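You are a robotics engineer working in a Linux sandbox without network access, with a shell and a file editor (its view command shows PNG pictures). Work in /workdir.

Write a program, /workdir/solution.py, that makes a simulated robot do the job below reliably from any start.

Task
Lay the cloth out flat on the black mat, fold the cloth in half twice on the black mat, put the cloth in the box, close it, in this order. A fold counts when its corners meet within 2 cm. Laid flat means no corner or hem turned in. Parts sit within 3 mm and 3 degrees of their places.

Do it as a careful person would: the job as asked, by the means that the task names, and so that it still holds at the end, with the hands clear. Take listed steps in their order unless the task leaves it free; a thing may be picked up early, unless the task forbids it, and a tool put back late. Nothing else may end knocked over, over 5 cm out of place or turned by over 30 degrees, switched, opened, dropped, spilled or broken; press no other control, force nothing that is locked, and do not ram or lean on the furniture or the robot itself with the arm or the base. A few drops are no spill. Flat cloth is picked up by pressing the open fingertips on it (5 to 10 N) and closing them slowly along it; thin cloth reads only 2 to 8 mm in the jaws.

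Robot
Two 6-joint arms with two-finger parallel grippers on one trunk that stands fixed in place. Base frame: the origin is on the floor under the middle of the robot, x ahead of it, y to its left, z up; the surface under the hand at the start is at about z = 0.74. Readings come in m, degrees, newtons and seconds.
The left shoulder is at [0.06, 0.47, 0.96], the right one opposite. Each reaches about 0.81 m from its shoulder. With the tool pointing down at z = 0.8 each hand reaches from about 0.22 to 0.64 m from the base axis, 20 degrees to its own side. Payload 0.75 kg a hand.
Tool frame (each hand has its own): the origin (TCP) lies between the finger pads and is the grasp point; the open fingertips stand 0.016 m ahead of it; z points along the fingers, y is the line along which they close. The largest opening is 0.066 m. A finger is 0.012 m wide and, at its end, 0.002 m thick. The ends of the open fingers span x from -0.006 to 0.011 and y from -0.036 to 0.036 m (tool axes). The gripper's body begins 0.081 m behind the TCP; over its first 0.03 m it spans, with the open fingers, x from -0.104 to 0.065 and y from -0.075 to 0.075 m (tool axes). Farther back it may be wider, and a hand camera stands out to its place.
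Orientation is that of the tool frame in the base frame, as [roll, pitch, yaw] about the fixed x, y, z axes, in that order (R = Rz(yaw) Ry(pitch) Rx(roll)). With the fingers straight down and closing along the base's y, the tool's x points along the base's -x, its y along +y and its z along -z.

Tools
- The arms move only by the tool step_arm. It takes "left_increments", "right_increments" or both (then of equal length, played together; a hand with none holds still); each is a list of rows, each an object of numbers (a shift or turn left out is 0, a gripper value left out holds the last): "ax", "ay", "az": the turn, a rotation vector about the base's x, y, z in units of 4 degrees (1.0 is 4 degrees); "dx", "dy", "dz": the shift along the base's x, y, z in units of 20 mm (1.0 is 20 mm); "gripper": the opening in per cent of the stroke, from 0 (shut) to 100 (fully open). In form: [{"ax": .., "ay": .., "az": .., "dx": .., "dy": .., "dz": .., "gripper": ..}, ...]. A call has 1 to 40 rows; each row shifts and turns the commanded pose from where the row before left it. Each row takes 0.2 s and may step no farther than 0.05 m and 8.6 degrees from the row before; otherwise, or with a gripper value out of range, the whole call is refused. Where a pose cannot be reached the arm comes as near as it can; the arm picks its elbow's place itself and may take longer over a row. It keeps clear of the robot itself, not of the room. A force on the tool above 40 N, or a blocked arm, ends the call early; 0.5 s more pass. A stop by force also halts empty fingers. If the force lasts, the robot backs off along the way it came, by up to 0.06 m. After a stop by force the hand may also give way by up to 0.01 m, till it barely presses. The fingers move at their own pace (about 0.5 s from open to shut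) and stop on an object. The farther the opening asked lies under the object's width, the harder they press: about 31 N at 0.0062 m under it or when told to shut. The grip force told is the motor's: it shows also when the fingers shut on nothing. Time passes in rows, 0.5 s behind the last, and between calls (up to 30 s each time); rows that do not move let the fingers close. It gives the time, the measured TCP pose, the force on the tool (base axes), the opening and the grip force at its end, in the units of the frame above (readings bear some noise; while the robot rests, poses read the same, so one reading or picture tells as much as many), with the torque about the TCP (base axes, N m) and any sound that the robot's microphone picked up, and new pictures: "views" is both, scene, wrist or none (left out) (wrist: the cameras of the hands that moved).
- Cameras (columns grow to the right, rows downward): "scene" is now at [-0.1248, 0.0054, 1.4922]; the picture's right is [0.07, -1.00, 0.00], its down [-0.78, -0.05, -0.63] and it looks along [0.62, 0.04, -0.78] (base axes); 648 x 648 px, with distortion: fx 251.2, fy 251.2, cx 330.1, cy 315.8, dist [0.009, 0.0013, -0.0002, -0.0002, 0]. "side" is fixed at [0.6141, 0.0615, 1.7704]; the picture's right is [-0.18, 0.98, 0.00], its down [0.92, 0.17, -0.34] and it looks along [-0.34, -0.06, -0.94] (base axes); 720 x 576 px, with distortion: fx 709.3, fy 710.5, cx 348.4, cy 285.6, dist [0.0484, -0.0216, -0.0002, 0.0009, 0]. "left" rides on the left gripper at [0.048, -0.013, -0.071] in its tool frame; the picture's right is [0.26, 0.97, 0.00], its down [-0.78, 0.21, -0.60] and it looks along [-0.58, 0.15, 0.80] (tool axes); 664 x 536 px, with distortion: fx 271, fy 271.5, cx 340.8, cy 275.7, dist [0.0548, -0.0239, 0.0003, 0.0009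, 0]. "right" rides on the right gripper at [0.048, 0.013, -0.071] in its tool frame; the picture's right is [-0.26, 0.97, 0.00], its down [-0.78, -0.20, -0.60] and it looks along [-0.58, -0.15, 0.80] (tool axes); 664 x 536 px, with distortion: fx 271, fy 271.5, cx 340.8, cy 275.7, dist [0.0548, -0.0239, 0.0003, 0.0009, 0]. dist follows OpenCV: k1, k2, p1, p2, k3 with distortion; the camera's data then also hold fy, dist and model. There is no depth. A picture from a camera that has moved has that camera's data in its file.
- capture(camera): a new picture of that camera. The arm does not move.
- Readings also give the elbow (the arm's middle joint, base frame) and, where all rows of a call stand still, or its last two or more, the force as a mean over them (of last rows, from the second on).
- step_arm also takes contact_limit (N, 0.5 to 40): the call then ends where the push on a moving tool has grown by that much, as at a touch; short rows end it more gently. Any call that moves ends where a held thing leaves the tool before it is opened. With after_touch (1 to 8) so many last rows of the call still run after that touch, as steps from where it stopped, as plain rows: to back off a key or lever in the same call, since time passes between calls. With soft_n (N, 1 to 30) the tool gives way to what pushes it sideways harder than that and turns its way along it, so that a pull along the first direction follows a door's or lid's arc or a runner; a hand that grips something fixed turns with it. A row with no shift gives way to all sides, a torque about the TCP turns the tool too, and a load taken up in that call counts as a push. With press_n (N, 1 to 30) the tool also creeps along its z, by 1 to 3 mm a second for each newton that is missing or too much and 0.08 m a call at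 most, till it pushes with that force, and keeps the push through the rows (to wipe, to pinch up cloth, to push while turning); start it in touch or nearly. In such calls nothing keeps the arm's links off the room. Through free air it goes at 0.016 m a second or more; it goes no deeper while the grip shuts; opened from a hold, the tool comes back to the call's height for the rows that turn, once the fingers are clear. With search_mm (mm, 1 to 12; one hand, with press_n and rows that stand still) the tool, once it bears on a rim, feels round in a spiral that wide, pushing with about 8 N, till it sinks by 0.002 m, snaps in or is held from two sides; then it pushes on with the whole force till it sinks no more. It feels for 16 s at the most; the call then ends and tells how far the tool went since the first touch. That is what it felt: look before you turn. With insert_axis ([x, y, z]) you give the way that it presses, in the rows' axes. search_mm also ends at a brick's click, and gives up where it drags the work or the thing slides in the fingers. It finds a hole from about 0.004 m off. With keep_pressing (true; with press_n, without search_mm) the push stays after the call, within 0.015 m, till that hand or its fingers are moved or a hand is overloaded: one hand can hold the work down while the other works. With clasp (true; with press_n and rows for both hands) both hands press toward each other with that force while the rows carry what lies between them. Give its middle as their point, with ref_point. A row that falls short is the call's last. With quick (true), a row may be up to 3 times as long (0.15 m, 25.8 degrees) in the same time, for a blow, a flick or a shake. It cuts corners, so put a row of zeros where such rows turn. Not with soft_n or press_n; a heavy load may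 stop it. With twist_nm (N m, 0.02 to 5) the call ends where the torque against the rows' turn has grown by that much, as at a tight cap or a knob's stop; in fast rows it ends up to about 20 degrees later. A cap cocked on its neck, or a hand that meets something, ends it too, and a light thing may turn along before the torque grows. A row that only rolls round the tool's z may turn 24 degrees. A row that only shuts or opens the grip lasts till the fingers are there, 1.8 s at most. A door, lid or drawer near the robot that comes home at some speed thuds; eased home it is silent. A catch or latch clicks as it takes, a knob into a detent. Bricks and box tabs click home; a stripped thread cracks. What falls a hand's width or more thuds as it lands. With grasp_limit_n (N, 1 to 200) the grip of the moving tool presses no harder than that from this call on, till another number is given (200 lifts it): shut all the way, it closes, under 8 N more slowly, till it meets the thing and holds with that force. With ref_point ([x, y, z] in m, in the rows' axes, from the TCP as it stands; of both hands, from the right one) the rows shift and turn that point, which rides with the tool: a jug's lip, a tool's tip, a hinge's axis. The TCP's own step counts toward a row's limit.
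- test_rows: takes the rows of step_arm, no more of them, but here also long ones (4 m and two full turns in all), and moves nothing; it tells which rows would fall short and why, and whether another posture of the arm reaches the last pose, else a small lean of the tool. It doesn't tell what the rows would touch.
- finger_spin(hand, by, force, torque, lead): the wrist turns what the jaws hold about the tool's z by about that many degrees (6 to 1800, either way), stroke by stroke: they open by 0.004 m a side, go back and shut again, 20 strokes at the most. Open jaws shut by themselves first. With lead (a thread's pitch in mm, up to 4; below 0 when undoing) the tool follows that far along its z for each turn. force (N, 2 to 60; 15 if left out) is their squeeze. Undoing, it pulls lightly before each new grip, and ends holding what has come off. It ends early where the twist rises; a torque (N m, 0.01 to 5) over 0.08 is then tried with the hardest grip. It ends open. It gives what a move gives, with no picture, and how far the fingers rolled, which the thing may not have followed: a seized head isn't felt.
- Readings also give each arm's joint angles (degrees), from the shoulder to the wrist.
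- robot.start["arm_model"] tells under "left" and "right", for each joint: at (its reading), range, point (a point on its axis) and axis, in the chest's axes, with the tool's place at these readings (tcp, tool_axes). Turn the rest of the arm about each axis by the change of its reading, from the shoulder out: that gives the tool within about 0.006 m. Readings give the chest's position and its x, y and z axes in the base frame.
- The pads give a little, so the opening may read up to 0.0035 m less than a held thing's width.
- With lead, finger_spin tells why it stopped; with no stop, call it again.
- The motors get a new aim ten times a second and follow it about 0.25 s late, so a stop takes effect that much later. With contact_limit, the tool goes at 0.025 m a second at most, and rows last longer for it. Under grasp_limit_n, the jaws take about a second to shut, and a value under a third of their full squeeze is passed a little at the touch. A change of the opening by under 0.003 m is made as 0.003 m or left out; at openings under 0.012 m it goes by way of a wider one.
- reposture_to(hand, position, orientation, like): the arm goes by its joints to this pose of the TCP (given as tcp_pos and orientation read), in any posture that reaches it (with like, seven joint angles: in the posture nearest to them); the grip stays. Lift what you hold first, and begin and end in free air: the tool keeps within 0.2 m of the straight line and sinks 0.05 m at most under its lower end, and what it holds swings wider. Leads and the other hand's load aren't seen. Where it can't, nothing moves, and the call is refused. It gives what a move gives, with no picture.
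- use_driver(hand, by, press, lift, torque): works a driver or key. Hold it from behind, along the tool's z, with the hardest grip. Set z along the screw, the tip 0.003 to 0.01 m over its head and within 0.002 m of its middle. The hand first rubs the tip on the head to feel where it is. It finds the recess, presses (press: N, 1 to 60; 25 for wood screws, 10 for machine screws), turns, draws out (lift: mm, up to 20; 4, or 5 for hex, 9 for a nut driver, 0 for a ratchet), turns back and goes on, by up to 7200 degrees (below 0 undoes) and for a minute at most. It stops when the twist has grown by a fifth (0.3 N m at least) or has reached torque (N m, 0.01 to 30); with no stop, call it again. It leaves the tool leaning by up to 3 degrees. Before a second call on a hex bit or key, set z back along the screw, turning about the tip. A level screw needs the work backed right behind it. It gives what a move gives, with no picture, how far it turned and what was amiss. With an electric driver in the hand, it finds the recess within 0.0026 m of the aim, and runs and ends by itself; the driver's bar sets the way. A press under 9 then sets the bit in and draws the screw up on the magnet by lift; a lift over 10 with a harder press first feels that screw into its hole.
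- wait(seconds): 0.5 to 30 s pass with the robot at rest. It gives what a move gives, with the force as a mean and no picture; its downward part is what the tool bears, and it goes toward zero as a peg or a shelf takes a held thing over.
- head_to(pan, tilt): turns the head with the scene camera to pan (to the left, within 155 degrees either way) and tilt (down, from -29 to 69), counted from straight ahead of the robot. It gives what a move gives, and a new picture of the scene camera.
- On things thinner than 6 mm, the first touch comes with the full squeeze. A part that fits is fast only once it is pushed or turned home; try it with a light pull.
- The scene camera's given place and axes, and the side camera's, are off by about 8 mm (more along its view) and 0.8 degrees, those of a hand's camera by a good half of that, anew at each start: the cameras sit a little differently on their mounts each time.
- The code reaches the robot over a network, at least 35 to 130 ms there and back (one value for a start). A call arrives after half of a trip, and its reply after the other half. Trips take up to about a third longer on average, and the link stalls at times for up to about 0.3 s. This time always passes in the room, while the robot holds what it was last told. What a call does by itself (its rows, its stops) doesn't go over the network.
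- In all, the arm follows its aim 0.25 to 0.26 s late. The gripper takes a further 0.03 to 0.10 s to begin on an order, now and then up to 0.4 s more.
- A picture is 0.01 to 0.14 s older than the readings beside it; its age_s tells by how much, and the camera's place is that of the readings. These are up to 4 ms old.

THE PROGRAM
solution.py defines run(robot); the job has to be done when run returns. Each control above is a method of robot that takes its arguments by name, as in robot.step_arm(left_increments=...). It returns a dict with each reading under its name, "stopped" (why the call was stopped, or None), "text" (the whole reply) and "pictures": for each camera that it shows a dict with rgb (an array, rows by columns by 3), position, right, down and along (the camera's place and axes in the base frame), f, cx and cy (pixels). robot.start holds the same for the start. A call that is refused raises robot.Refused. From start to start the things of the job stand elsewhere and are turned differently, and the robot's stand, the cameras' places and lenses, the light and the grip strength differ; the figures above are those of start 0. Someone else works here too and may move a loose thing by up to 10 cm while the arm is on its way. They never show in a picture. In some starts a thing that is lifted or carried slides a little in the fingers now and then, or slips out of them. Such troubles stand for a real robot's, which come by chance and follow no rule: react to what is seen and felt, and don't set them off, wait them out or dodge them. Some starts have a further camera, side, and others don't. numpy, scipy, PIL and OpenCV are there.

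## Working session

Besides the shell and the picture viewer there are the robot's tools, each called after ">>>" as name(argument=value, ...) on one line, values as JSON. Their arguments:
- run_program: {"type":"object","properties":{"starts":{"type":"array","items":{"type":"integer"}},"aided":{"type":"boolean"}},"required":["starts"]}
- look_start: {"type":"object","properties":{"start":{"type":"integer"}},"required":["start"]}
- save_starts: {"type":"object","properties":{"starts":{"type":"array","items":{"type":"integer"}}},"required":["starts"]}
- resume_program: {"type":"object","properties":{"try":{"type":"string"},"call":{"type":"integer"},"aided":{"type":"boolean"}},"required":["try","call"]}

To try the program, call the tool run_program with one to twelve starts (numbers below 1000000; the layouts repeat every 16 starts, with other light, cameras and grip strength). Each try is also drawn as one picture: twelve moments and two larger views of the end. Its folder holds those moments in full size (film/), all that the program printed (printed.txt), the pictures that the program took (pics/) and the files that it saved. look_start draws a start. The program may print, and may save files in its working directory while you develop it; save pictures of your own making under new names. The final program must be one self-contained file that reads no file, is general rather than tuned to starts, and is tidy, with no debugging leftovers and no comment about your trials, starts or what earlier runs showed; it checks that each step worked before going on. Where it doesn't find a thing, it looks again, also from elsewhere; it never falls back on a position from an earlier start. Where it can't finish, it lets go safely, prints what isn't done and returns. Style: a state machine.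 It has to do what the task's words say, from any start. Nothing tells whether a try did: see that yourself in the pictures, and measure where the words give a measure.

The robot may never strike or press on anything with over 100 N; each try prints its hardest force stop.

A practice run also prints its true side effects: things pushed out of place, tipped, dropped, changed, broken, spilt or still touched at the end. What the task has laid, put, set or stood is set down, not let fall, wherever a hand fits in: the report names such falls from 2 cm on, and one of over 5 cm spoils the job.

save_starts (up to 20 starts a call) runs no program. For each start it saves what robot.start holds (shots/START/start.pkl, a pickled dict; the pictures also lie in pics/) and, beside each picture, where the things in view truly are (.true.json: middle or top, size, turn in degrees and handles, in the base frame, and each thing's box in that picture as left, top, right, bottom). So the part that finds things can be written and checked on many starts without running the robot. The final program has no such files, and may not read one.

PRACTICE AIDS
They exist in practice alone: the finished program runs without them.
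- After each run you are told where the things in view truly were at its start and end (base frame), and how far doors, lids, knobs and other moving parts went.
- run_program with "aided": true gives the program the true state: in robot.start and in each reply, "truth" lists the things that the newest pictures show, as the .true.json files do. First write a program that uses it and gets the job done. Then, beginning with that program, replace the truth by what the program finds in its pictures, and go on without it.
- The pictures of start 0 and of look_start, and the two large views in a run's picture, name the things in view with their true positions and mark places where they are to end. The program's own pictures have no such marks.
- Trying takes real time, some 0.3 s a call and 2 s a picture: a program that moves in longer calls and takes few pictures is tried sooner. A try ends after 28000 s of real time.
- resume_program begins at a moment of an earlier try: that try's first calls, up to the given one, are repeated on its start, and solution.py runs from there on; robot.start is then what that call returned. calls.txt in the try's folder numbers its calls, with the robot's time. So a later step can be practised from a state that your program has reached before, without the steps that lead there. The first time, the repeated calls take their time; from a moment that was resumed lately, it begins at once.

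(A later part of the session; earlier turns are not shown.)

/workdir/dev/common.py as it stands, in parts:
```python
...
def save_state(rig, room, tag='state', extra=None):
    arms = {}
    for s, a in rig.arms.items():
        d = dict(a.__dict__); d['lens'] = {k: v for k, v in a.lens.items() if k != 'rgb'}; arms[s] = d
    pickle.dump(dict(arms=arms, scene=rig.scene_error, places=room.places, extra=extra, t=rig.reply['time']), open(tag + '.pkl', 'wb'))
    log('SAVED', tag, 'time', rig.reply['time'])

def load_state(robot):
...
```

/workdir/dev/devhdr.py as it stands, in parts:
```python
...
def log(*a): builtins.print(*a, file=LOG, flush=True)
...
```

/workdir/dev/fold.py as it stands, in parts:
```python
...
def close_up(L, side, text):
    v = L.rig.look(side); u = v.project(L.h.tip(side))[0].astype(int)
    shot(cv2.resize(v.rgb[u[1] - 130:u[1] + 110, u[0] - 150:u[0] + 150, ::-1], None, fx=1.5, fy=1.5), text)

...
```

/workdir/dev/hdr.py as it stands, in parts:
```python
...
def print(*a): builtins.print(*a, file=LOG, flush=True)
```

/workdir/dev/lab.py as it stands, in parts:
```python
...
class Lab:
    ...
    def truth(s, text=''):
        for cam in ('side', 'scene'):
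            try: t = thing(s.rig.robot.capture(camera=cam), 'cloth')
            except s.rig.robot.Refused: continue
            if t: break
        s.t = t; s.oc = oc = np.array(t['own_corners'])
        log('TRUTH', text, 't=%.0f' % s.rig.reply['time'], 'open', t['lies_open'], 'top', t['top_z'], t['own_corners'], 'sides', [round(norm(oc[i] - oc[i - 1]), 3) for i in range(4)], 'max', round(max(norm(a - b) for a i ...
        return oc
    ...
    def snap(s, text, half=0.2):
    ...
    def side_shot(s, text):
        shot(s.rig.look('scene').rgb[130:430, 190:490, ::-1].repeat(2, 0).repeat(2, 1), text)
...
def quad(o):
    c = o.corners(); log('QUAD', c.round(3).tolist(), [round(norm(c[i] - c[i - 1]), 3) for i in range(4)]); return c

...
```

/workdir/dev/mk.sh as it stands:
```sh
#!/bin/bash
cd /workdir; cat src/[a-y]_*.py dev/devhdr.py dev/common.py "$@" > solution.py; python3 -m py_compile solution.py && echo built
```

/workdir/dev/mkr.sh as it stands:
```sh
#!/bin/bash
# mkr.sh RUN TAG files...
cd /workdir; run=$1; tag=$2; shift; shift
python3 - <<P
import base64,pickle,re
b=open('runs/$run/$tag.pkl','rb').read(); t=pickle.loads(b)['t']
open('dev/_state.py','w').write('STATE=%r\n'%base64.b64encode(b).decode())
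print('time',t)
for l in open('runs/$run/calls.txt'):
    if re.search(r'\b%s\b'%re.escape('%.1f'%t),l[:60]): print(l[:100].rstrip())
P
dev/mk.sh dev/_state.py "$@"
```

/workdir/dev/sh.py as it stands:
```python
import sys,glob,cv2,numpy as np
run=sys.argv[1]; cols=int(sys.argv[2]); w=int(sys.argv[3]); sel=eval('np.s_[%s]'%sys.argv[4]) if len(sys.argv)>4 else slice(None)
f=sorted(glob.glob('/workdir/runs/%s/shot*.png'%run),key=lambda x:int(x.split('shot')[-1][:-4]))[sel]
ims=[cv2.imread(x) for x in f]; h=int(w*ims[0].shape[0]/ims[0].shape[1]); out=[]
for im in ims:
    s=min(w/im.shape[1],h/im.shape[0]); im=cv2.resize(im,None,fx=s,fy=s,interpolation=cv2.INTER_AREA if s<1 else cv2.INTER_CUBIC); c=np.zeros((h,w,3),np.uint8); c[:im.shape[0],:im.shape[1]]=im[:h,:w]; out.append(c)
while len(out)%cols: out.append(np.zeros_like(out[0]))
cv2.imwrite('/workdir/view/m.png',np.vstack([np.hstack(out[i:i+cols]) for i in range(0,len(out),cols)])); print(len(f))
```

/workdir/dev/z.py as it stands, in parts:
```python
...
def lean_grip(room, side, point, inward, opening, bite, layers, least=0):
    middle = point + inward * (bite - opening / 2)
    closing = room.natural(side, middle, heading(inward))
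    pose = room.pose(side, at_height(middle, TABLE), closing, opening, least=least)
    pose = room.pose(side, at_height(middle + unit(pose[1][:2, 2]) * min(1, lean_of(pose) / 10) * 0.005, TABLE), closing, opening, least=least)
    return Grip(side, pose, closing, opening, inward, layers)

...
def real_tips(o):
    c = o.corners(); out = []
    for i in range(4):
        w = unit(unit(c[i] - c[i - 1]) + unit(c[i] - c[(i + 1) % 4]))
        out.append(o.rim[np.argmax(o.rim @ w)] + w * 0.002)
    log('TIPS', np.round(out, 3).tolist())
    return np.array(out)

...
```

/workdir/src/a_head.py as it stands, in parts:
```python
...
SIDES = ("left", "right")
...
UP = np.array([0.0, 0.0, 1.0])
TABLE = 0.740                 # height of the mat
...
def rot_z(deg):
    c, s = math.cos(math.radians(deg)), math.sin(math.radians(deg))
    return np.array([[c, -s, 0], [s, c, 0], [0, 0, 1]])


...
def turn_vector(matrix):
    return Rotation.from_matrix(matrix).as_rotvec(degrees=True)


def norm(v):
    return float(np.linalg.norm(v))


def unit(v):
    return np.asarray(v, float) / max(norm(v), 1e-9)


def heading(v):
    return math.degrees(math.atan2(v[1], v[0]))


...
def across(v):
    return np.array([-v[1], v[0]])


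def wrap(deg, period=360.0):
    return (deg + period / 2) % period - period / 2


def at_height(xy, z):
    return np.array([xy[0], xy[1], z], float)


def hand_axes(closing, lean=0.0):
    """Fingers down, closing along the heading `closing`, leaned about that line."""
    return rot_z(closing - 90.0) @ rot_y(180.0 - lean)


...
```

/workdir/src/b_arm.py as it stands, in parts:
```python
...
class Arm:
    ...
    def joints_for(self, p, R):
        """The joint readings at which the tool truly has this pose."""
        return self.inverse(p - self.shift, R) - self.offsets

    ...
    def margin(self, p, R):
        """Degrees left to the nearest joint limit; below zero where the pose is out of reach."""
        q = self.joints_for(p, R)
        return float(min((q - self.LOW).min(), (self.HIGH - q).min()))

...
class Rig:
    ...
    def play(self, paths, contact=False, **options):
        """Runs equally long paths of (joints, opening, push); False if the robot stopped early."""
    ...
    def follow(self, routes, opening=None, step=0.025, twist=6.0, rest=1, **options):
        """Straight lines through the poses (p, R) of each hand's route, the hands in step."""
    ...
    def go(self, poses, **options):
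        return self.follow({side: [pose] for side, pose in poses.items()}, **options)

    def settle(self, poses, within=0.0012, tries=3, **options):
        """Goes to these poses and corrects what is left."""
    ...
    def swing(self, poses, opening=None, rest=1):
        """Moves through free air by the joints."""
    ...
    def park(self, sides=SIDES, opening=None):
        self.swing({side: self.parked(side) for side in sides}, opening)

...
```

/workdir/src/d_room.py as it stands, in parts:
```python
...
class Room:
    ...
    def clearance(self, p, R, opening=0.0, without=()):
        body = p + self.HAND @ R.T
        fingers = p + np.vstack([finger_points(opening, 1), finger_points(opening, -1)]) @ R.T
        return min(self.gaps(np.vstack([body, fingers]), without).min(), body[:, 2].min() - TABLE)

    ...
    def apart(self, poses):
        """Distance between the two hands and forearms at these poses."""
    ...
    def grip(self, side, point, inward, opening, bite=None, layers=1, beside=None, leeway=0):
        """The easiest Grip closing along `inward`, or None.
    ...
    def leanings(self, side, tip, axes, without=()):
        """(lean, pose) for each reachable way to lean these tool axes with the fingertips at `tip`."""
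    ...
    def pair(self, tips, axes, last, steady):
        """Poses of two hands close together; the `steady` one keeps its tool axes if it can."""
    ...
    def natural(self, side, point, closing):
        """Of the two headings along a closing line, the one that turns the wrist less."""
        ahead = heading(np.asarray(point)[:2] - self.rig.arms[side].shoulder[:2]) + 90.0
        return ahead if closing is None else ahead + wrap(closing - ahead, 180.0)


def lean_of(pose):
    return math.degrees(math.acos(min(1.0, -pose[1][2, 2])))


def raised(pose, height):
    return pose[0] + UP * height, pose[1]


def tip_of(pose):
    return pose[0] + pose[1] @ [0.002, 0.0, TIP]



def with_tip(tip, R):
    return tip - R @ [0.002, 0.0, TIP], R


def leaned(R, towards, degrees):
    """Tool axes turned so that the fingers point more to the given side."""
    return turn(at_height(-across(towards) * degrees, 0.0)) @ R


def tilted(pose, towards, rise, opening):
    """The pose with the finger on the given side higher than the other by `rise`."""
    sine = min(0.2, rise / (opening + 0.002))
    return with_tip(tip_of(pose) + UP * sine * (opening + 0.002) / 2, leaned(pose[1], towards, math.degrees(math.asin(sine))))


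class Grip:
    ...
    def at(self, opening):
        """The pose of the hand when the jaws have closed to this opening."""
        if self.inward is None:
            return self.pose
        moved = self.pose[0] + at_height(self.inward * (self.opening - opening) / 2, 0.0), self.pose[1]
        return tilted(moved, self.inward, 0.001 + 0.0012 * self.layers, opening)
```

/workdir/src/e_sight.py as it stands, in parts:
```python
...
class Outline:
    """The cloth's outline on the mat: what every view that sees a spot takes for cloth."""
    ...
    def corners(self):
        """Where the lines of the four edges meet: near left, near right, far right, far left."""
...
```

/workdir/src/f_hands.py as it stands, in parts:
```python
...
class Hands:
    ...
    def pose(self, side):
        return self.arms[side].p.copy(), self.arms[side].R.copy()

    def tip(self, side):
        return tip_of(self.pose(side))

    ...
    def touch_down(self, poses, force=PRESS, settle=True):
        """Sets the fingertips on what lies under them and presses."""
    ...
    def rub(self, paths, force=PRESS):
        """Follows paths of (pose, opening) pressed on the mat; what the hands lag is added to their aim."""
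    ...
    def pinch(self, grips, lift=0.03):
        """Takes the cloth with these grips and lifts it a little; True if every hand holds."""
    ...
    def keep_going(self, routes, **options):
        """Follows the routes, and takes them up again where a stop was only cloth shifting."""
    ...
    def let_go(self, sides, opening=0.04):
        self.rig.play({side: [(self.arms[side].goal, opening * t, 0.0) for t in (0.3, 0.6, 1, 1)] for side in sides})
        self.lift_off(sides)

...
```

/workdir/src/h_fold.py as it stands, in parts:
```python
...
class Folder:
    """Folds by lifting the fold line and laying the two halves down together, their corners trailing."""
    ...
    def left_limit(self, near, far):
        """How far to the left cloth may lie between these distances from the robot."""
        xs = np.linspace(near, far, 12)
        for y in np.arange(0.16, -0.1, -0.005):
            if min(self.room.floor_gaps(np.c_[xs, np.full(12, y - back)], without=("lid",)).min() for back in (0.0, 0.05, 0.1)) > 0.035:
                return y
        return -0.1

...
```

View /workdir/view/m.png

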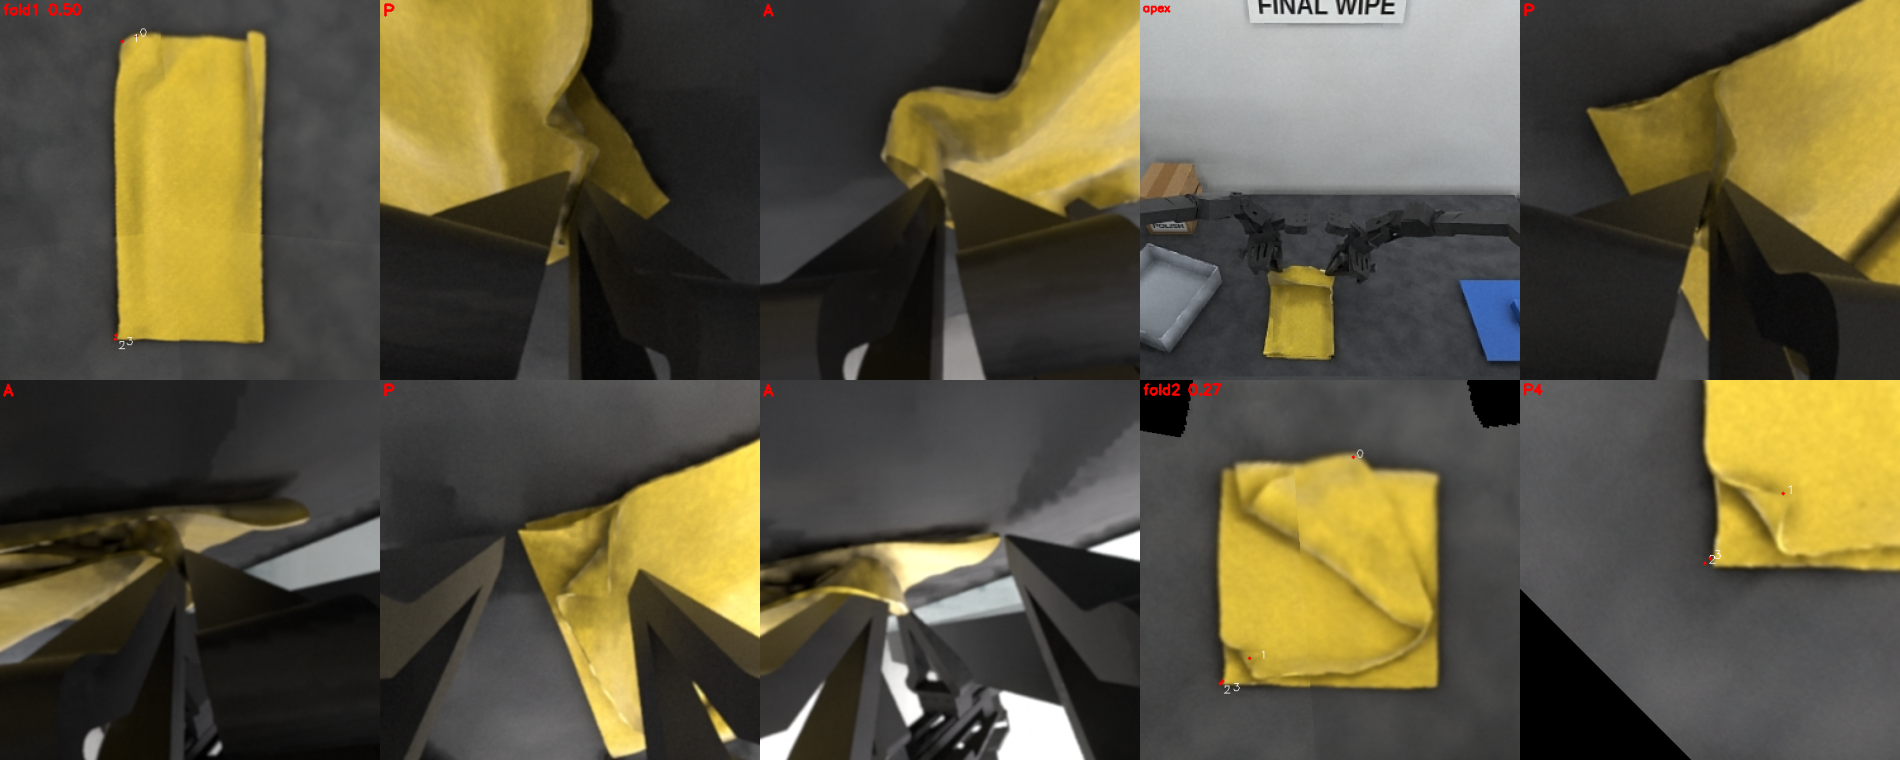

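```bash
cd /workdir && cat > dev/y.py <<'E'
def flip(s, side, P, A, P2, A2, w=0.07, bite=0.04, pitch=30, release='pressed', over=0.0):
    hands, room, rig = s.hands, s.room, s.rig
    d = unit(P2 + A2 - P - A); e = unit(A - P); e2 = unit(A2 - P2)
    g = lean_grip(room, side, P + e * w, d, bite + 0.012, bite, 2)
    log('grip', round(g.closing), round(lean_of(g.pose)))
    if not hands.pinch([g], lift=0.012): hands.let_go([side]); return False
    JOB.close_up(side, 'held'); JOB.truth('held')
    H = P + e * w + d * bite; G = P2 + e2 * w - d * bite
    route = []
    for t, z in ((0.12, 0.04), (0.33, 0.085), (0.5, 0.10), (0.7, 0.09), (0.9, 0.06), (1 + over, 0.045 if over else 0.03), (1, 0.012)):
        route.append(with_tip(at_height(H + (G - H) * t, TABLE + z), leaned(hand_axes(g.closing), -d, pitch * min(1, t))))
    log('margins', [round(rig.arms[side].margin(*p)) for p in route], [round(room.clearance(*p), 3) for p in route])
    hands.keep_going({side: route[:3]}, step=0.012, twist=4.0); JOB.truth('apex'); JOB.side_shot('apex')
    hands.keep_going({side: route[3:-1]}, step=0.012, twist=4.0); JOB.truth('above'); JOB.side_shot('above')
    rig.settle({side: route[-1]}, step=0.008); JOB.truth('over'); JOB.close_up(side, 'over')
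    p, R = route[-1]; up = R[:, 1] * np.sign(R[:2, 1] @ -d)
    rig.play({side: [(rig.arms[side].joints_for(p + up * o / 2, R), o, 0.0) for o in (0.008, 0.016, 0.024, 0.03, 0.03)]})
    JOB.truth('open'); JOB.close_up(side, 'open')
    p = p + up * 0.015
    rig.follow({side: [(p - R[:, 2] * 0.04, R), (p - R[:, 2] * 0.05 + UP * 0.08, R)]}, step=0.01)
    return True
Folder.flip = flip
E
cat > dev/e20.py <<'E'
def run(robot):
    global JOB
    rig, room, _ = load_state(robot); JOB = L = Lab(rig, room); F = Folder(rig, room, L.h); L.snap('fold1')
    for _ in range(2):
        c = real_tips(Outline(L.views, 0.004)); rig.park()
        ok = F.flip('right', c[0], c[3], c[1], c[2]); L.snap('fold2', 0.14)
        if ok: break
    L.near(c[1], 'P4', 'right'); rig.park(); save_state(rig, room, 'f2')
E
dev/mkr.sh 027_start7 f1 dev/lab.py dev/z.py dev/y.py dev/e20.py
```

```text
time 479.8
282 479.8 s step_arm
built
```

>>> resume_program(try="027_start7", call=284, aided=true)

```text
start 7: the program ran to its end; ended at 538 s after 45 calls; force stops 0; side effects: none; picture: runs/037_start7/film.png
truly, at the start (base frame, m): cloth middle [0.44, -0.002, 0.765], its own corners [[0.339, 0.046, 0.741], [0.424, -0.017, 0.741], [0.452, -0.08, 0.758], [0.436, 0.087, 0.741]], 22% lying open; black mat top [0.483, -0.02, 0.74], turned -90.0 degrees; box top [0.452, 0.231, 0.744], turned 157.0 degrees; cloth box middle [0.452, 0.231, 0.77], turned 157.0 degrees; box lid middle [0.443, -0.403, 0.759], turned -180.0 degrees
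truly, at the end (base frame, m): cloth middle [0.361, -0.175, 0.748], its own corners [[0.313, -0.244, 0.752], [0.315, -0.255, 0.774], [0.29, -0.24, 0.744], [0.294, -0.246, 0.741]], 25% lying open; black mat top [0.483, -0.02, 0.74], turned -90.0 degrees; box top [0.452, 0.231, 0.744], turned 157.0 degrees; cloth box middle [0.452, 0.231, 0.77], turned 157.0 degrees; box lid middle [0.358, -0.471, 0.759], turned -180.0 degrees; swabs carton middle [0.723, 0.433, 0.845], turned -92.0 degrees
```

```bash
cd /workdir && dev/lg runs/037_start7/log.txt; python3 dev/sh.py 037_start7 4 380; tail -3 runs/037_start7/calls.txt | cut -c1-80
```

```text
TRUTH fold1 t=484 open 0.5 top 0.756 [[0.303, 0.069, 0.741], [0.298, 0.065, 0.741], [0.293, -0.25, 0.742], [0.294, -0.246, 0.741]] sides [0.315, 0.006, 0.315, 0.004] max 0.319
TIPS [[0.3, 0.065], [0.295, -0.252], [0.455, -0.248], [0.454, 0.059]]
grip 90 18
 rub {'right': [5.9, -5.7, -0.4, 0.0175, 8]}
 rub {'right': [4.1, -3.5, -2.6, 0.0029, 6]}
 rub {'right': [3.7, -1.6, -2.4, 0.0029, 6]}
 PINCH {'right': (0.0029, 18)}
TRUTH held t=509 open 0.45 top 0.775 [[0.33, 0.049, 0.761], [0.334, 0.052, 0.749], [0.289, -0.239, 0.747], [0.295, -0.246, 0.741]] sides [0.298, 0.013, 0.294, 0.011] max 0.301
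margins [15, 31, 39, 30, 24, 22, 20] [(0.09), (0.15), (0.155), (0.146), (0.112), (0.073), (0.058)]
TRUTH apex t=513 open 0.3 top 0.871 [[0.32, -0.097, 0.863], [0.32, -0.08, 0.859], [0.29, -0.239, 0.747], [0.295, -0.246, 0.741]] sides [0.194, 0.017, 0.197, 0.01] max 0.205
TRUTH above t=516 open 0.24 top 0.806 [[0.315, -0.224, 0.795], [0.312, -0.208, 0.797], [0.29, -0.24, 0.744], [0.294, -0.246, 0.741]] sides [0.062, 0.016, 0.066, 0.008] max 0.07
TRUTH over t=518 open 0.24 top 0.788 [[0.316, -0.228, 0.778], [0.31, -0.212, 0.778], [0.291, -0.24, 0.751], [0.294, -0.246, 0.741]] sides [0.047, 0.017, 0.043, 0.012] max 0.053
TRUTH open t=520 open 0.25 top 0.789 [[0.318, -0.237, 0.764], [0.305, -0.22, 0.775], [0.29, -0.24, 0.745], [0.294, -0.246, 0.741]] sides [0.034, 0.024, 0.039, 0.008] max 0.044
TRUTH fold2 t=526 open 0.25 top 0.792 [[0.313, -0.244, 0.752], [0.315, -0.255, 0.774], [0.29, -0.24, 0.744], [0.294, -0.246, 0.741]] sides [0.022, 0.025, 0.042, 0.008] max 0.042
SAVED f2 time 538.3
8
327 536.0 s step_arm
328 536.0 s capture
329 538.3 s step_arm
```

View /workdir/view/m.png

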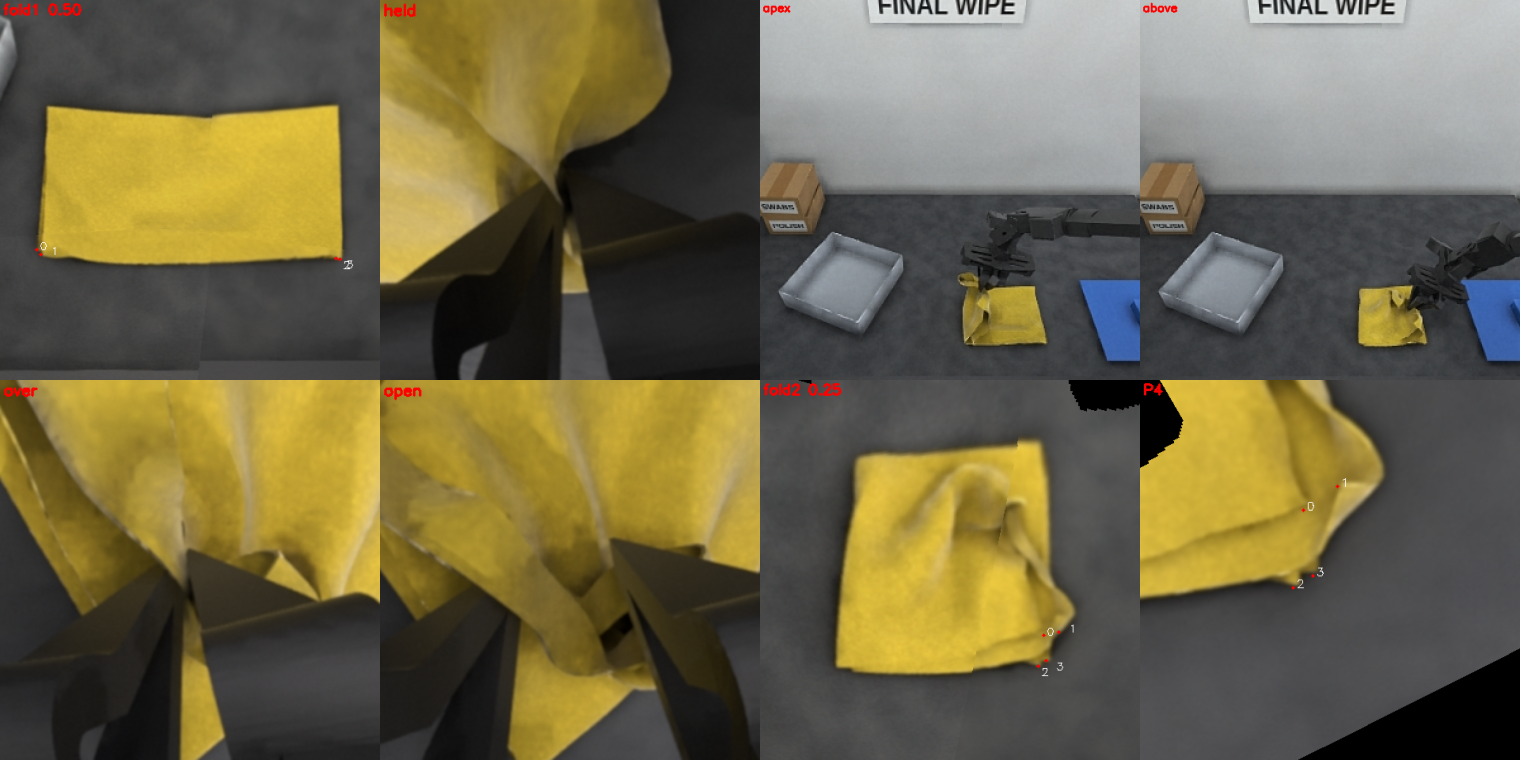

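```bash
cd /workdir && cat > dev/x.py <<'E'
def twice(self, corners, shift=0.017, bite=0.036, pull=0.0):
    hands, room = self.hands, self.room
    along = unit(corners[0] + corners[3] - corners[1] - corners[2])
    near, far = (corners[0] + corners[1]) / 2 + along * shift, (corners[2] + corners[3]) / 2 + along * shift
    line = unit(far - near)
    hems = room.grip("left", near, line, bite + 0.008, bite=bite, layers=2)
    fold = room.grip("right", far - line * 0.006, across(line), 0.05)
    self.rig.park(["left"])
    if not hands.pinch([fold], lift=0.008): hands.let_go(['right']); return False
    aside = [pose for _, pose in room.leanings("right", hands.tip("right"), fold.pose[1])
             if min(room.apart({"right": pose, "left": raised(hems.at(opening), height)})
                    for opening, height in ((hems.opening, 0.05), (hems.opening, 0.0), (0.0, 0.0))) > 0.015]
    hands.keep_going({"right": aside[:1]})
    if not hands.pinch([hems], lift=0.008): hands.let_go(SIDES); return False
    tips = {"left": tip_of(hems.at(0.0)), "right": tip_of(fold.pose) + at_height(line * pull, 0)}
    axes = {"left": hems.at(0.0)[1], "right": fold.pose[1]}
    middle = (tips["left"] + tips["right"]) / 2
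    twist = wrap(90.0 - heading(tips["left"] - tips["right"]))
    y = min(-0.01, self.left_limit(0.26, 0.52) - 0.105)
    end = self.NEAR + 0.012
    top, start = at_height(middle, 0.94), np.array([end + 0.19, y, 0.94])
    way = [(at_height(middle, 0.79), 0.0), (top, 0.0)] + [(top + (start - top) * t, twist * t) for t in (0.25, 0.5, 0.75, 1.0)]
    way += [(np.array([x, y, z]), twist) for x, z in ((end + 0.16, 0.885), (end + 0.04, 0.782), (end, 0.76))]
    route = [{side: hands.pose(side) for side in SIDES}]
    for point, angle in way:
        route.append(room.pair({side: point + rot_z(angle) @ ((tips[side] - middle) * [1, 1, 0]) for side in SIDES},
                               {side: rot_z(angle) @ axes[side] for side in SIDES}, route[-1], steady="left"))
    log('  leans', [[round(lean_of(b[k])) for k in SIDES] for b in route], 'roll', [round(norm(turn_vector(b['left'][1] @ (rot_z(w[1]) @ axes['left']).T))) for b, w in zip(route[1:], way)])
    for part in (route[1:-3], route[-3:]):
        hands.keep_going({side: [poses[side] for poses in part] for side in SIDES}, step=0.015, twist=4.0, rest=3)
        JOB.truth('fold2 %s' % [self.rig.arms[k].opening for k in SIDES]); JOB.side_shot('f2')
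    hands.let_go(SIDES, 0.035)
    return True
Folder.twice = twice
E
cat > dev/e21.py <<'E'
def run(robot):
    global JOB
    rig, room, _ = load_state(robot); JOB = L = Lab(rig, room); F = Folder(rig, room, L.h); L.snap('fold1')
    for _ in range(2):
        ok = F.twice(quad(Outline(L.views))); L.snap('fold2', 0.14)
        if ok: break
    L.near(L.oc[:, :2].mean(0), 'P4'); rig.park(); save_state(rig, room, 'f2')
E
dev/mkr.sh 027_start7 f1 dev/lab.py dev/x.py dev/e21.py
```

```text
time 479.8
282 479.8 s step_arm
built
```

>>> resume_program(try="027_start7", call=284, aided=true)

```text
start 7: the program ran to its end; ended at 558 s after 49 calls; force stops 0; side effects: none; picture: runs/038_start7/film.png
truly, at the start (base frame, m): cloth middle [0.44, -0.002, 0.765], its own corners [[0.339, 0.046, 0.741], [0.424, -0.017, 0.741], [0.452, -0.08, 0.758], [0.436, 0.087, 0.741]], 22% lying open; black mat top [0.483, -0.02, 0.74], turned -90.0 degrees; box top [0.452, 0.231, 0.744], turned 157.0 degrees; cloth box middle [0.452, 0.231, 0.77], turned 157.0 degrees; box lid middle [0.443, -0.403, 0.759], turned -180.0 degrees
truly, at the end (base frame, m): cloth middle [0.356, -0.039, 0.746], its own corners [[0.432, 0.032, 0.743], [0.427, 0.02, 0.746], [0.404, 0.051, 0.744], [0.431, 0.042, 0.742]], 27% lying open; black mat top [0.483, -0.02, 0.74], turned -90.0 degrees; box top [0.452, 0.231, 0.744], turned 157.0 degrees; cloth box middle [0.452, 0.231, 0.77], turned 157.0 degrees; box lid middle [0.358, -0.471, 0.759], turned -180.0 degrees; swabs carton middle [0.723, 0.433, 0.845], turned -92.0 degrees
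```

>>> resume_program(try="027_start7", call=284, aided=true)

```text
start 7: the program ran to its end; ended at 565 s after 49 calls; force stops 0; side effects: none; picture: runs/039_start7/film.png
truly, at the start (base frame, m): cloth middle [0.44, -0.002, 0.765], its own corners [[0.339, 0.046, 0.741], [0.424, -0.017, 0.741], [0.452, -0.08, 0.758], [0.436, 0.087, 0.741]], 22% lying open; black mat top [0.483, -0.02, 0.74], turned -90.0 degrees; box top [0.452, 0.231, 0.744], turned 157.0 degrees; cloth box middle [0.452, 0.231, 0.77], turned 157.0 degrees; box lid middle [0.443, -0.403, 0.759], turned -180.0 degrees
truly, at the end (base frame, m): cloth middle [0.381, -0.072, 0.753], its own corners [[0.482, -0.105, 0.741], [0.413, 0.001, 0.742], [0.406, 0.005, 0.752], [0.433, -0.063, 0.741]], 28% lying open; black mat top [0.483, -0.02, 0.74], turned -90.0 degrees; box top [0.452, 0.231, 0.744], turned 157.0 degrees; cloth box middle [0.452, 0.231, 0.77], turned 157.0 degrees; box lid middle [0.358, -0.471, 0.759], turned -180.0 degrees; swabs carton middle [0.723, 0.433, 0.845], turned -92.0 degrees
```

```bash
cd /workdir && cat dev/sh.py; for r in 038 039; do dev/lg runs/${r}_start7/log.txt | grep -v "rub {"; done; cat > dev/sh2.py <<'E'
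import sys,glob,cv2,numpy as np
cols,W=int(sys.argv[1]),int(sys.argv[2]); sl=eval('np.s_[%s]'%sys.argv[3]); F=[]
for r in sys.argv[4:]:
    for d in sorted(glob.glob('/workdir/runs/%s_*'%r),key=lambda d:int(d.split('start')[1])): F+=sorted(glob.glob(d+'/shot*.png'))[sl]
I=[cv2.resize(cv2.imread(f),(W,W),interpolation=cv2.INTER_AREA) for f in F]
while len(I)%cols: I.append(np.zeros((W,W,3),np.uint8))
cv2.imwrite('/workdir/view/m.png',np.vstack([np.hstack(I[i:i+cols]) for i in range(0,len(I),cols)])); print(len(F))
E
python3 dev/sh2.py 4 380 1: 038 039
```

```text
import sys,glob,cv2,numpy as np
run=sys.argv[1]; cols=int(sys.argv[2]); w=int(sys.argv[3]); sel=eval('np.s_[%s]'%sys.argv[4]) if len(sys.argv)>4 else slice(None)
f=sorted(glob.glob('/workdir/runs/%s/shot*.png'%run),key=lambda x:int(x.split('shot')[-1][:-4]))[sel]
ims=[cv2.imread(x) for x in f]; h=int(w*ims[0].shape[0]/ims[0].shape[1]); out=[]
for im in ims:
    s=min(w/im.shape[1],h/im.shape[0]); im=cv2.resize(im,None,fx=s,fy=s,interpolation=cv2.INTER_AREA if s<1 else cv2.INTER_CUBIC); c=np.zeros((h,w,3),np.uint8); c[:im.shape[0],:im.shape[1]]=im[:h,:w]; out.append(c)
while len(out)%cols: out.append(np.zeros_like(out[0]))
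cv2.imwrite('/workdir/view/m.png',np.vstack([np.hstack(out[i:i+cols]) for i in range(0,len(out),cols)])); print(len(f))
TRUTH fold1 t=484 open 0.5 top 0.756 [[0.303, 0.069, 0.741], [0.298, 0.065, 0.741], [0.293, -0.25, 0.742], [0.294, -0.246, 0.741]] sides [0.315, 0.006, 0.315, 0.004] max 0.319
QUAD [[0.287, 0.069], [0.293, -0.253], [0.445, -0.249], [0.448, 0.058]] [0.161, 0.322, 0.152, 0.307]
 PINCH {'right': (0.006, 0)}
 PINCH {'left': (0.0024, 6)}
 leans [[13, 20], [13, 12], [13, 20], [13, 12], [13, 12], [18, 6], [22, 0], [17, 6], [13, 12], [13, 12]] roll [0, 0, 0, 0, 6, 12, 6, 0, 0]
TRUTH fold2 [0.0024, 0.0019] t=532 open 0.11 top 0.961 [[0.501, 0.045, 0.845], [0.51, 0.038, 0.853], [0.49, 0.061, 0.816], [0.495, 0.05, 0.808]] sides [0.038, 0.014, 0.048, 0.014] max 0.049
TRUTH fold2 [0.0024, 0.0019] t=537 open 0.25 top 0.778 [[0.432, 0.032, 0.743], [0.426, 0.02, 0.747], [0.404, 0.051, 0.745], [0.43, 0.042, 0.743]] sides [0.01, 0.014, 0.038, 0.028] max 0.038
TRUTH fold2 t=546 open 0.27 top 0.773 [[0.432, 0.032, 0.743], [0.427, 0.02, 0.746], [0.404, 0.051, 0.744], [0.431, 0.042, 0.742]] sides [0.01, 0.013, 0.039, 0.029] max 0.039
SAVED f2 time 557.9
TRUTH fold1 t=484 open 0.5 top 0.756 [[0.303, 0.069, 0.741], [0.298, 0.065, 0.741], [0.293, -0.25, 0.742], [0.294, -0.246, 0.741]] sides [0.315, 0.006, 0.315, 0.004] max 0.319
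QUAD [[0.286, 0.069], [0.293, -0.253], [0.445, -0.249], [0.449, 0.058]] [0.163, 0.323, 0.153, 0.307]
 PINCH {'right': (0.0019, 0)}
 PINCH {'left': (0.0012, 6)}
 leans [[13, 12], [13, 12], [13, 12], [13, 12], [13, 12], [18, 6], [22, 0], [17, 6], [13, 12], [13, 12]] roll [0, 0, 0, 0, 6, 12, 6, 0, 0]
TRUTH fold2 [0.001, 0.0019] t=533 open 0.14 top 0.954 [[0.49, -0.094, 0.741], [0.486, 0.011, 0.834], [0.47, 0.025, 0.772], [0.44, -0.056, 0.741]] sides [0.063, 0.14, 0.066, 0.092] max 0.14
TRUTH fold2 [0.001, 0.0019] t=538 open 0.28 top 0.778 [[0.481, -0.104, 0.742], [0.412, 0.001, 0.741], [0.406, 0.006, 0.752], [0.434, -0.063, 0.741]] sides [0.062, 0.126, 0.013, 0.075] max 0.134
TRUTH fold2 t=553 open 0.28 top 0.77 [[0.482, -0.105, 0.741], [0.413, 0.001, 0.742], [0.406, 0.005, 0.752], [0.433, -0.063, 0.741]] sides [0.065, 0.126, 0.013, 0.074] max 0.134
SAVED f2 time 565.0
8
```

View /workdir/view/m.png

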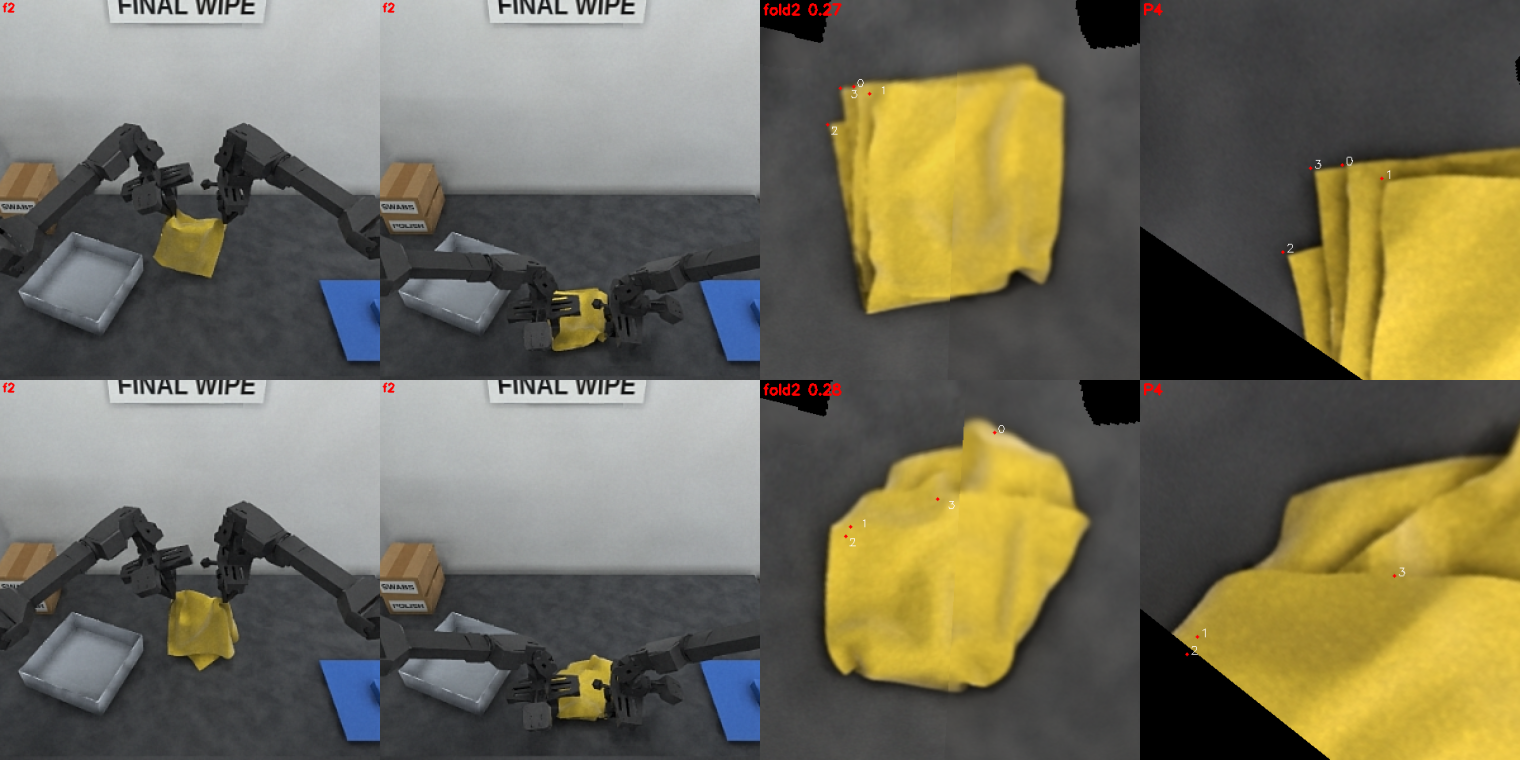

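```bash
cd /workdir && cat > dev/w.py <<'E'
def finger_pose(room, side, point, push, opening, rise):
    """the pushing finger's inner face at point, facing `push`; the other finger `rise` higher"""
    middle = point + push * opening / 2
    closing = room.natural(side, middle, heading(push))
    return tilted(room.pose(side, at_height(middle, TABLE), closing, opening), push, rise, opening)

def glide(hands, side, pose, shift, force, openings=None, n=8):
    path = [((pose[0] + at_height(shift * t, 0), pose[1]), None if openings is None else openings[0] + (openings[1] - openings[0]) * t) for t in np.linspace(0, 1, n + 1)]
    hands.rub({side: path}, force)

def tamp(L, side, start, shift, opening=0.06, rise=0.012, force=4.0):
    h, rig = L.h, L.rig; pose = finger_pose(L.room, side, np.array(start), unit(shift), opening, rise)
    rig.swing({side: raised(pose, 0.06)}, opening); h.touch_down({side: pose}, force)
    glide(h, side, pose, np.array(shift), force); L.truth('tamped')
    back = (h.pose(side)[0] - at_height(unit(shift) * 0.006, -0.004), pose[1])
    rig.follow({side: [back, raised(back, 0.06)]}, step=0.01)

def drag(L, side, start, shift, force=3.0):
    h, rig = L.h, L.rig; start = np.array(start)
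    pose = L.room.pose(side, at_height(start, TABLE + 0.004), L.room.natural(side, start, heading(shift)))
    rig.swing({side: raised(pose, 0.06)}, 0.0); h.touch_down({side: pose}, force)
    glide(h, side, pose, np.array(shift), force); L.truth('dragged')
    rig.go({side: raised(h.pose(side), 0.06)}, step=0.01)

def squeeze(L, side, middle, line, to, force=5.0):
    h, rig = L.h, L.rig; middle = np.array(middle)
    pose = L.room.pose(side, at_height(middle, TABLE), L.room.natural(side, middle, line), 0.066)
    rig.swing({side: raised(pose, 0.06)}, 0.066); h.touch_down({side: pose}, force)
    glide(h, side, pose, np.zeros(2), force, (0.066, to)); L.truth('squeezed %.4f' % rig.arms[side].opening); L.close_up(side, 'squeezed')
    return pose

def check(L, text, side='left'):
    L.truth(text); L.near(L.oc[:, :2].mean(0), text, side)
E
cat > dev/e22.py <<'E'
def run(robot):
    global JOB
    rig, room, _ = load_state(robot); JOB = L = Lab(rig, room); L.truth('begin')
    tamp(L, 'left', (0.392, 0.060), (0.004, -0.028)); check(L, 'tamp1')
    oc = L.oc; drag(L, 'left', oc[1, :2] - [0.018, 0.016], oc[[0, 3], :2].mean(0) - oc[1, :2] - [0.008, 0]); check(L, 'drag1')
    oc = L.oc; tamp(L, 'left', (oc[:, 0].max() + 0.008, oc[:, 1].mean() - 0.012), (oc[:, 0].min() - oc[:, 0].max() - 0.006, 0)); check(L, 'tamp2')
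    oc = L.oc; squeeze(L, 'left', oc[:, :2].mean(0) - 0.014, 135, 0.0); L.h.let_go(['left'], 0.04); check(L, 'squeeze')
    L.snap('end', 0.14)
E
dev/mkr.sh 038_start7 f2 dev/lab.py dev/w.py dev/e22.py
```

```text
time 557.9
333 557.9 s step_arm
built
```

```bash
cd /workdir; ls; ls dev src runs; wc -l src/*.py dev/*.py
```

```text
__pycache__
dev
log.txt
old
pics
runs
shots
solution.py
src
start0
view
dev:
_state.py
cal1.py
cal2.py
cal3.py
common.py
cyc.py
devhdr.py
e1.py
e10.py
e11.py
e12.py
e13.py
e14.py
e15.py
e16.py
e17.py
e18.py
e19.py
e2.py
e20.py
e21.py
e22.py
e3.py
e4.py
e5.py
e6.py
e7.py
e8.py
e9.py
fold.py
fr.py
fr2.py
hdr.py
kin.py
lab.py
lg
lib0.py
mk.sh
mkr.sh
mont.py
obs.py
off.py
sh.py
sh2.py
t_cal.py
t_col.py
t_handle.py
t_model.py
t_reach.py
w.py
x.py
y.py
z.py

runs:
003_start0
004_start0
005_start0
005_start12
005_start22
005_start8
006_start8
007_start0
007_start17
007_start8
008_start0
008_start13
008_start20
008_start8
009_start13
009_start20
009_start22
009_start8
010_start0
010_start13
010_start20
010_start8
011_start0
011_start20
011_start22
011_start8
012_start8
013_start8
014_start8
015_start0
015_start1
015_start10
015_start11
015_start13
015_start2
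015_start3
015_start4
015_start5
015_start6
015_start7
015_start9
016_start7
017_start7
018_start7
019_start7
020_start7
021_start7
022_start7
023_start7
024_start7
025_start7
026_start7
027_start7
028_start7
029_start7
030_start7
031_start7
032_start7
033_start7
034_start7
035_start7
036_start7
037_start7
038_start7
039_start7

src:
a_head.py
b_arm.py
c_rigid.py
d_room.py
e_sight.py
f_hands.py
h_fold.py
    93 src/a_head.py
   294 src/b_arm.py
   207 src/c_rigid.py
   185 src/d_room.py
    88 src/e_sight.py
   130 src/f_hands.py
   108 src/h_fold.py
     1 dev/_state.py
    46 dev/cal1.py
    40 dev/cal2.py
    21 dev/cal3.py
   194 dev/common.py
    12 dev/cyc.py
     8 dev/devhdr.py
    17 dev/e1.py
    25 dev/e10.py
    23 dev/e11.py
    26 dev/e12.py
   125 dev/e13.py
    34 dev/e14.py
     9 dev/e15.py
     6 dev/e16.py
     5 dev/e17.py
     7 dev/e18.py
     8 dev/e19.py
    17 dev/e2.py
     8 dev/e20.py
     7 dev/e21.py
     8 dev/e22.py
    16 dev/e3.py
    14 dev/e4.py
    23 dev/e5.py
    41 dev/e6.py
    31 dev/e7.py
    23 dev/e8.py
    54 dev/e9.py
   129 dev/fold.py
    14 dev/fr.py
    21 dev/fr2.py
     3 dev/hdr.py
    19 dev/kin.py
    70 dev/lab.py
    73 dev/lib0.py
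    15 dev/mont.py
    25 dev/obs.py
    13 dev/off.py
     8 dev/sh.py
     7 dev/sh2.py
    35 dev/t_cal.py
    15 dev/t_col.py
    12 dev/t_handle.py
    37 dev/t_model.py
    16 dev/t_reach.py
    33 dev/w.py
    34 dev/x.py
    22 dev/y.py
    91 dev/z.py
  2646 total
```

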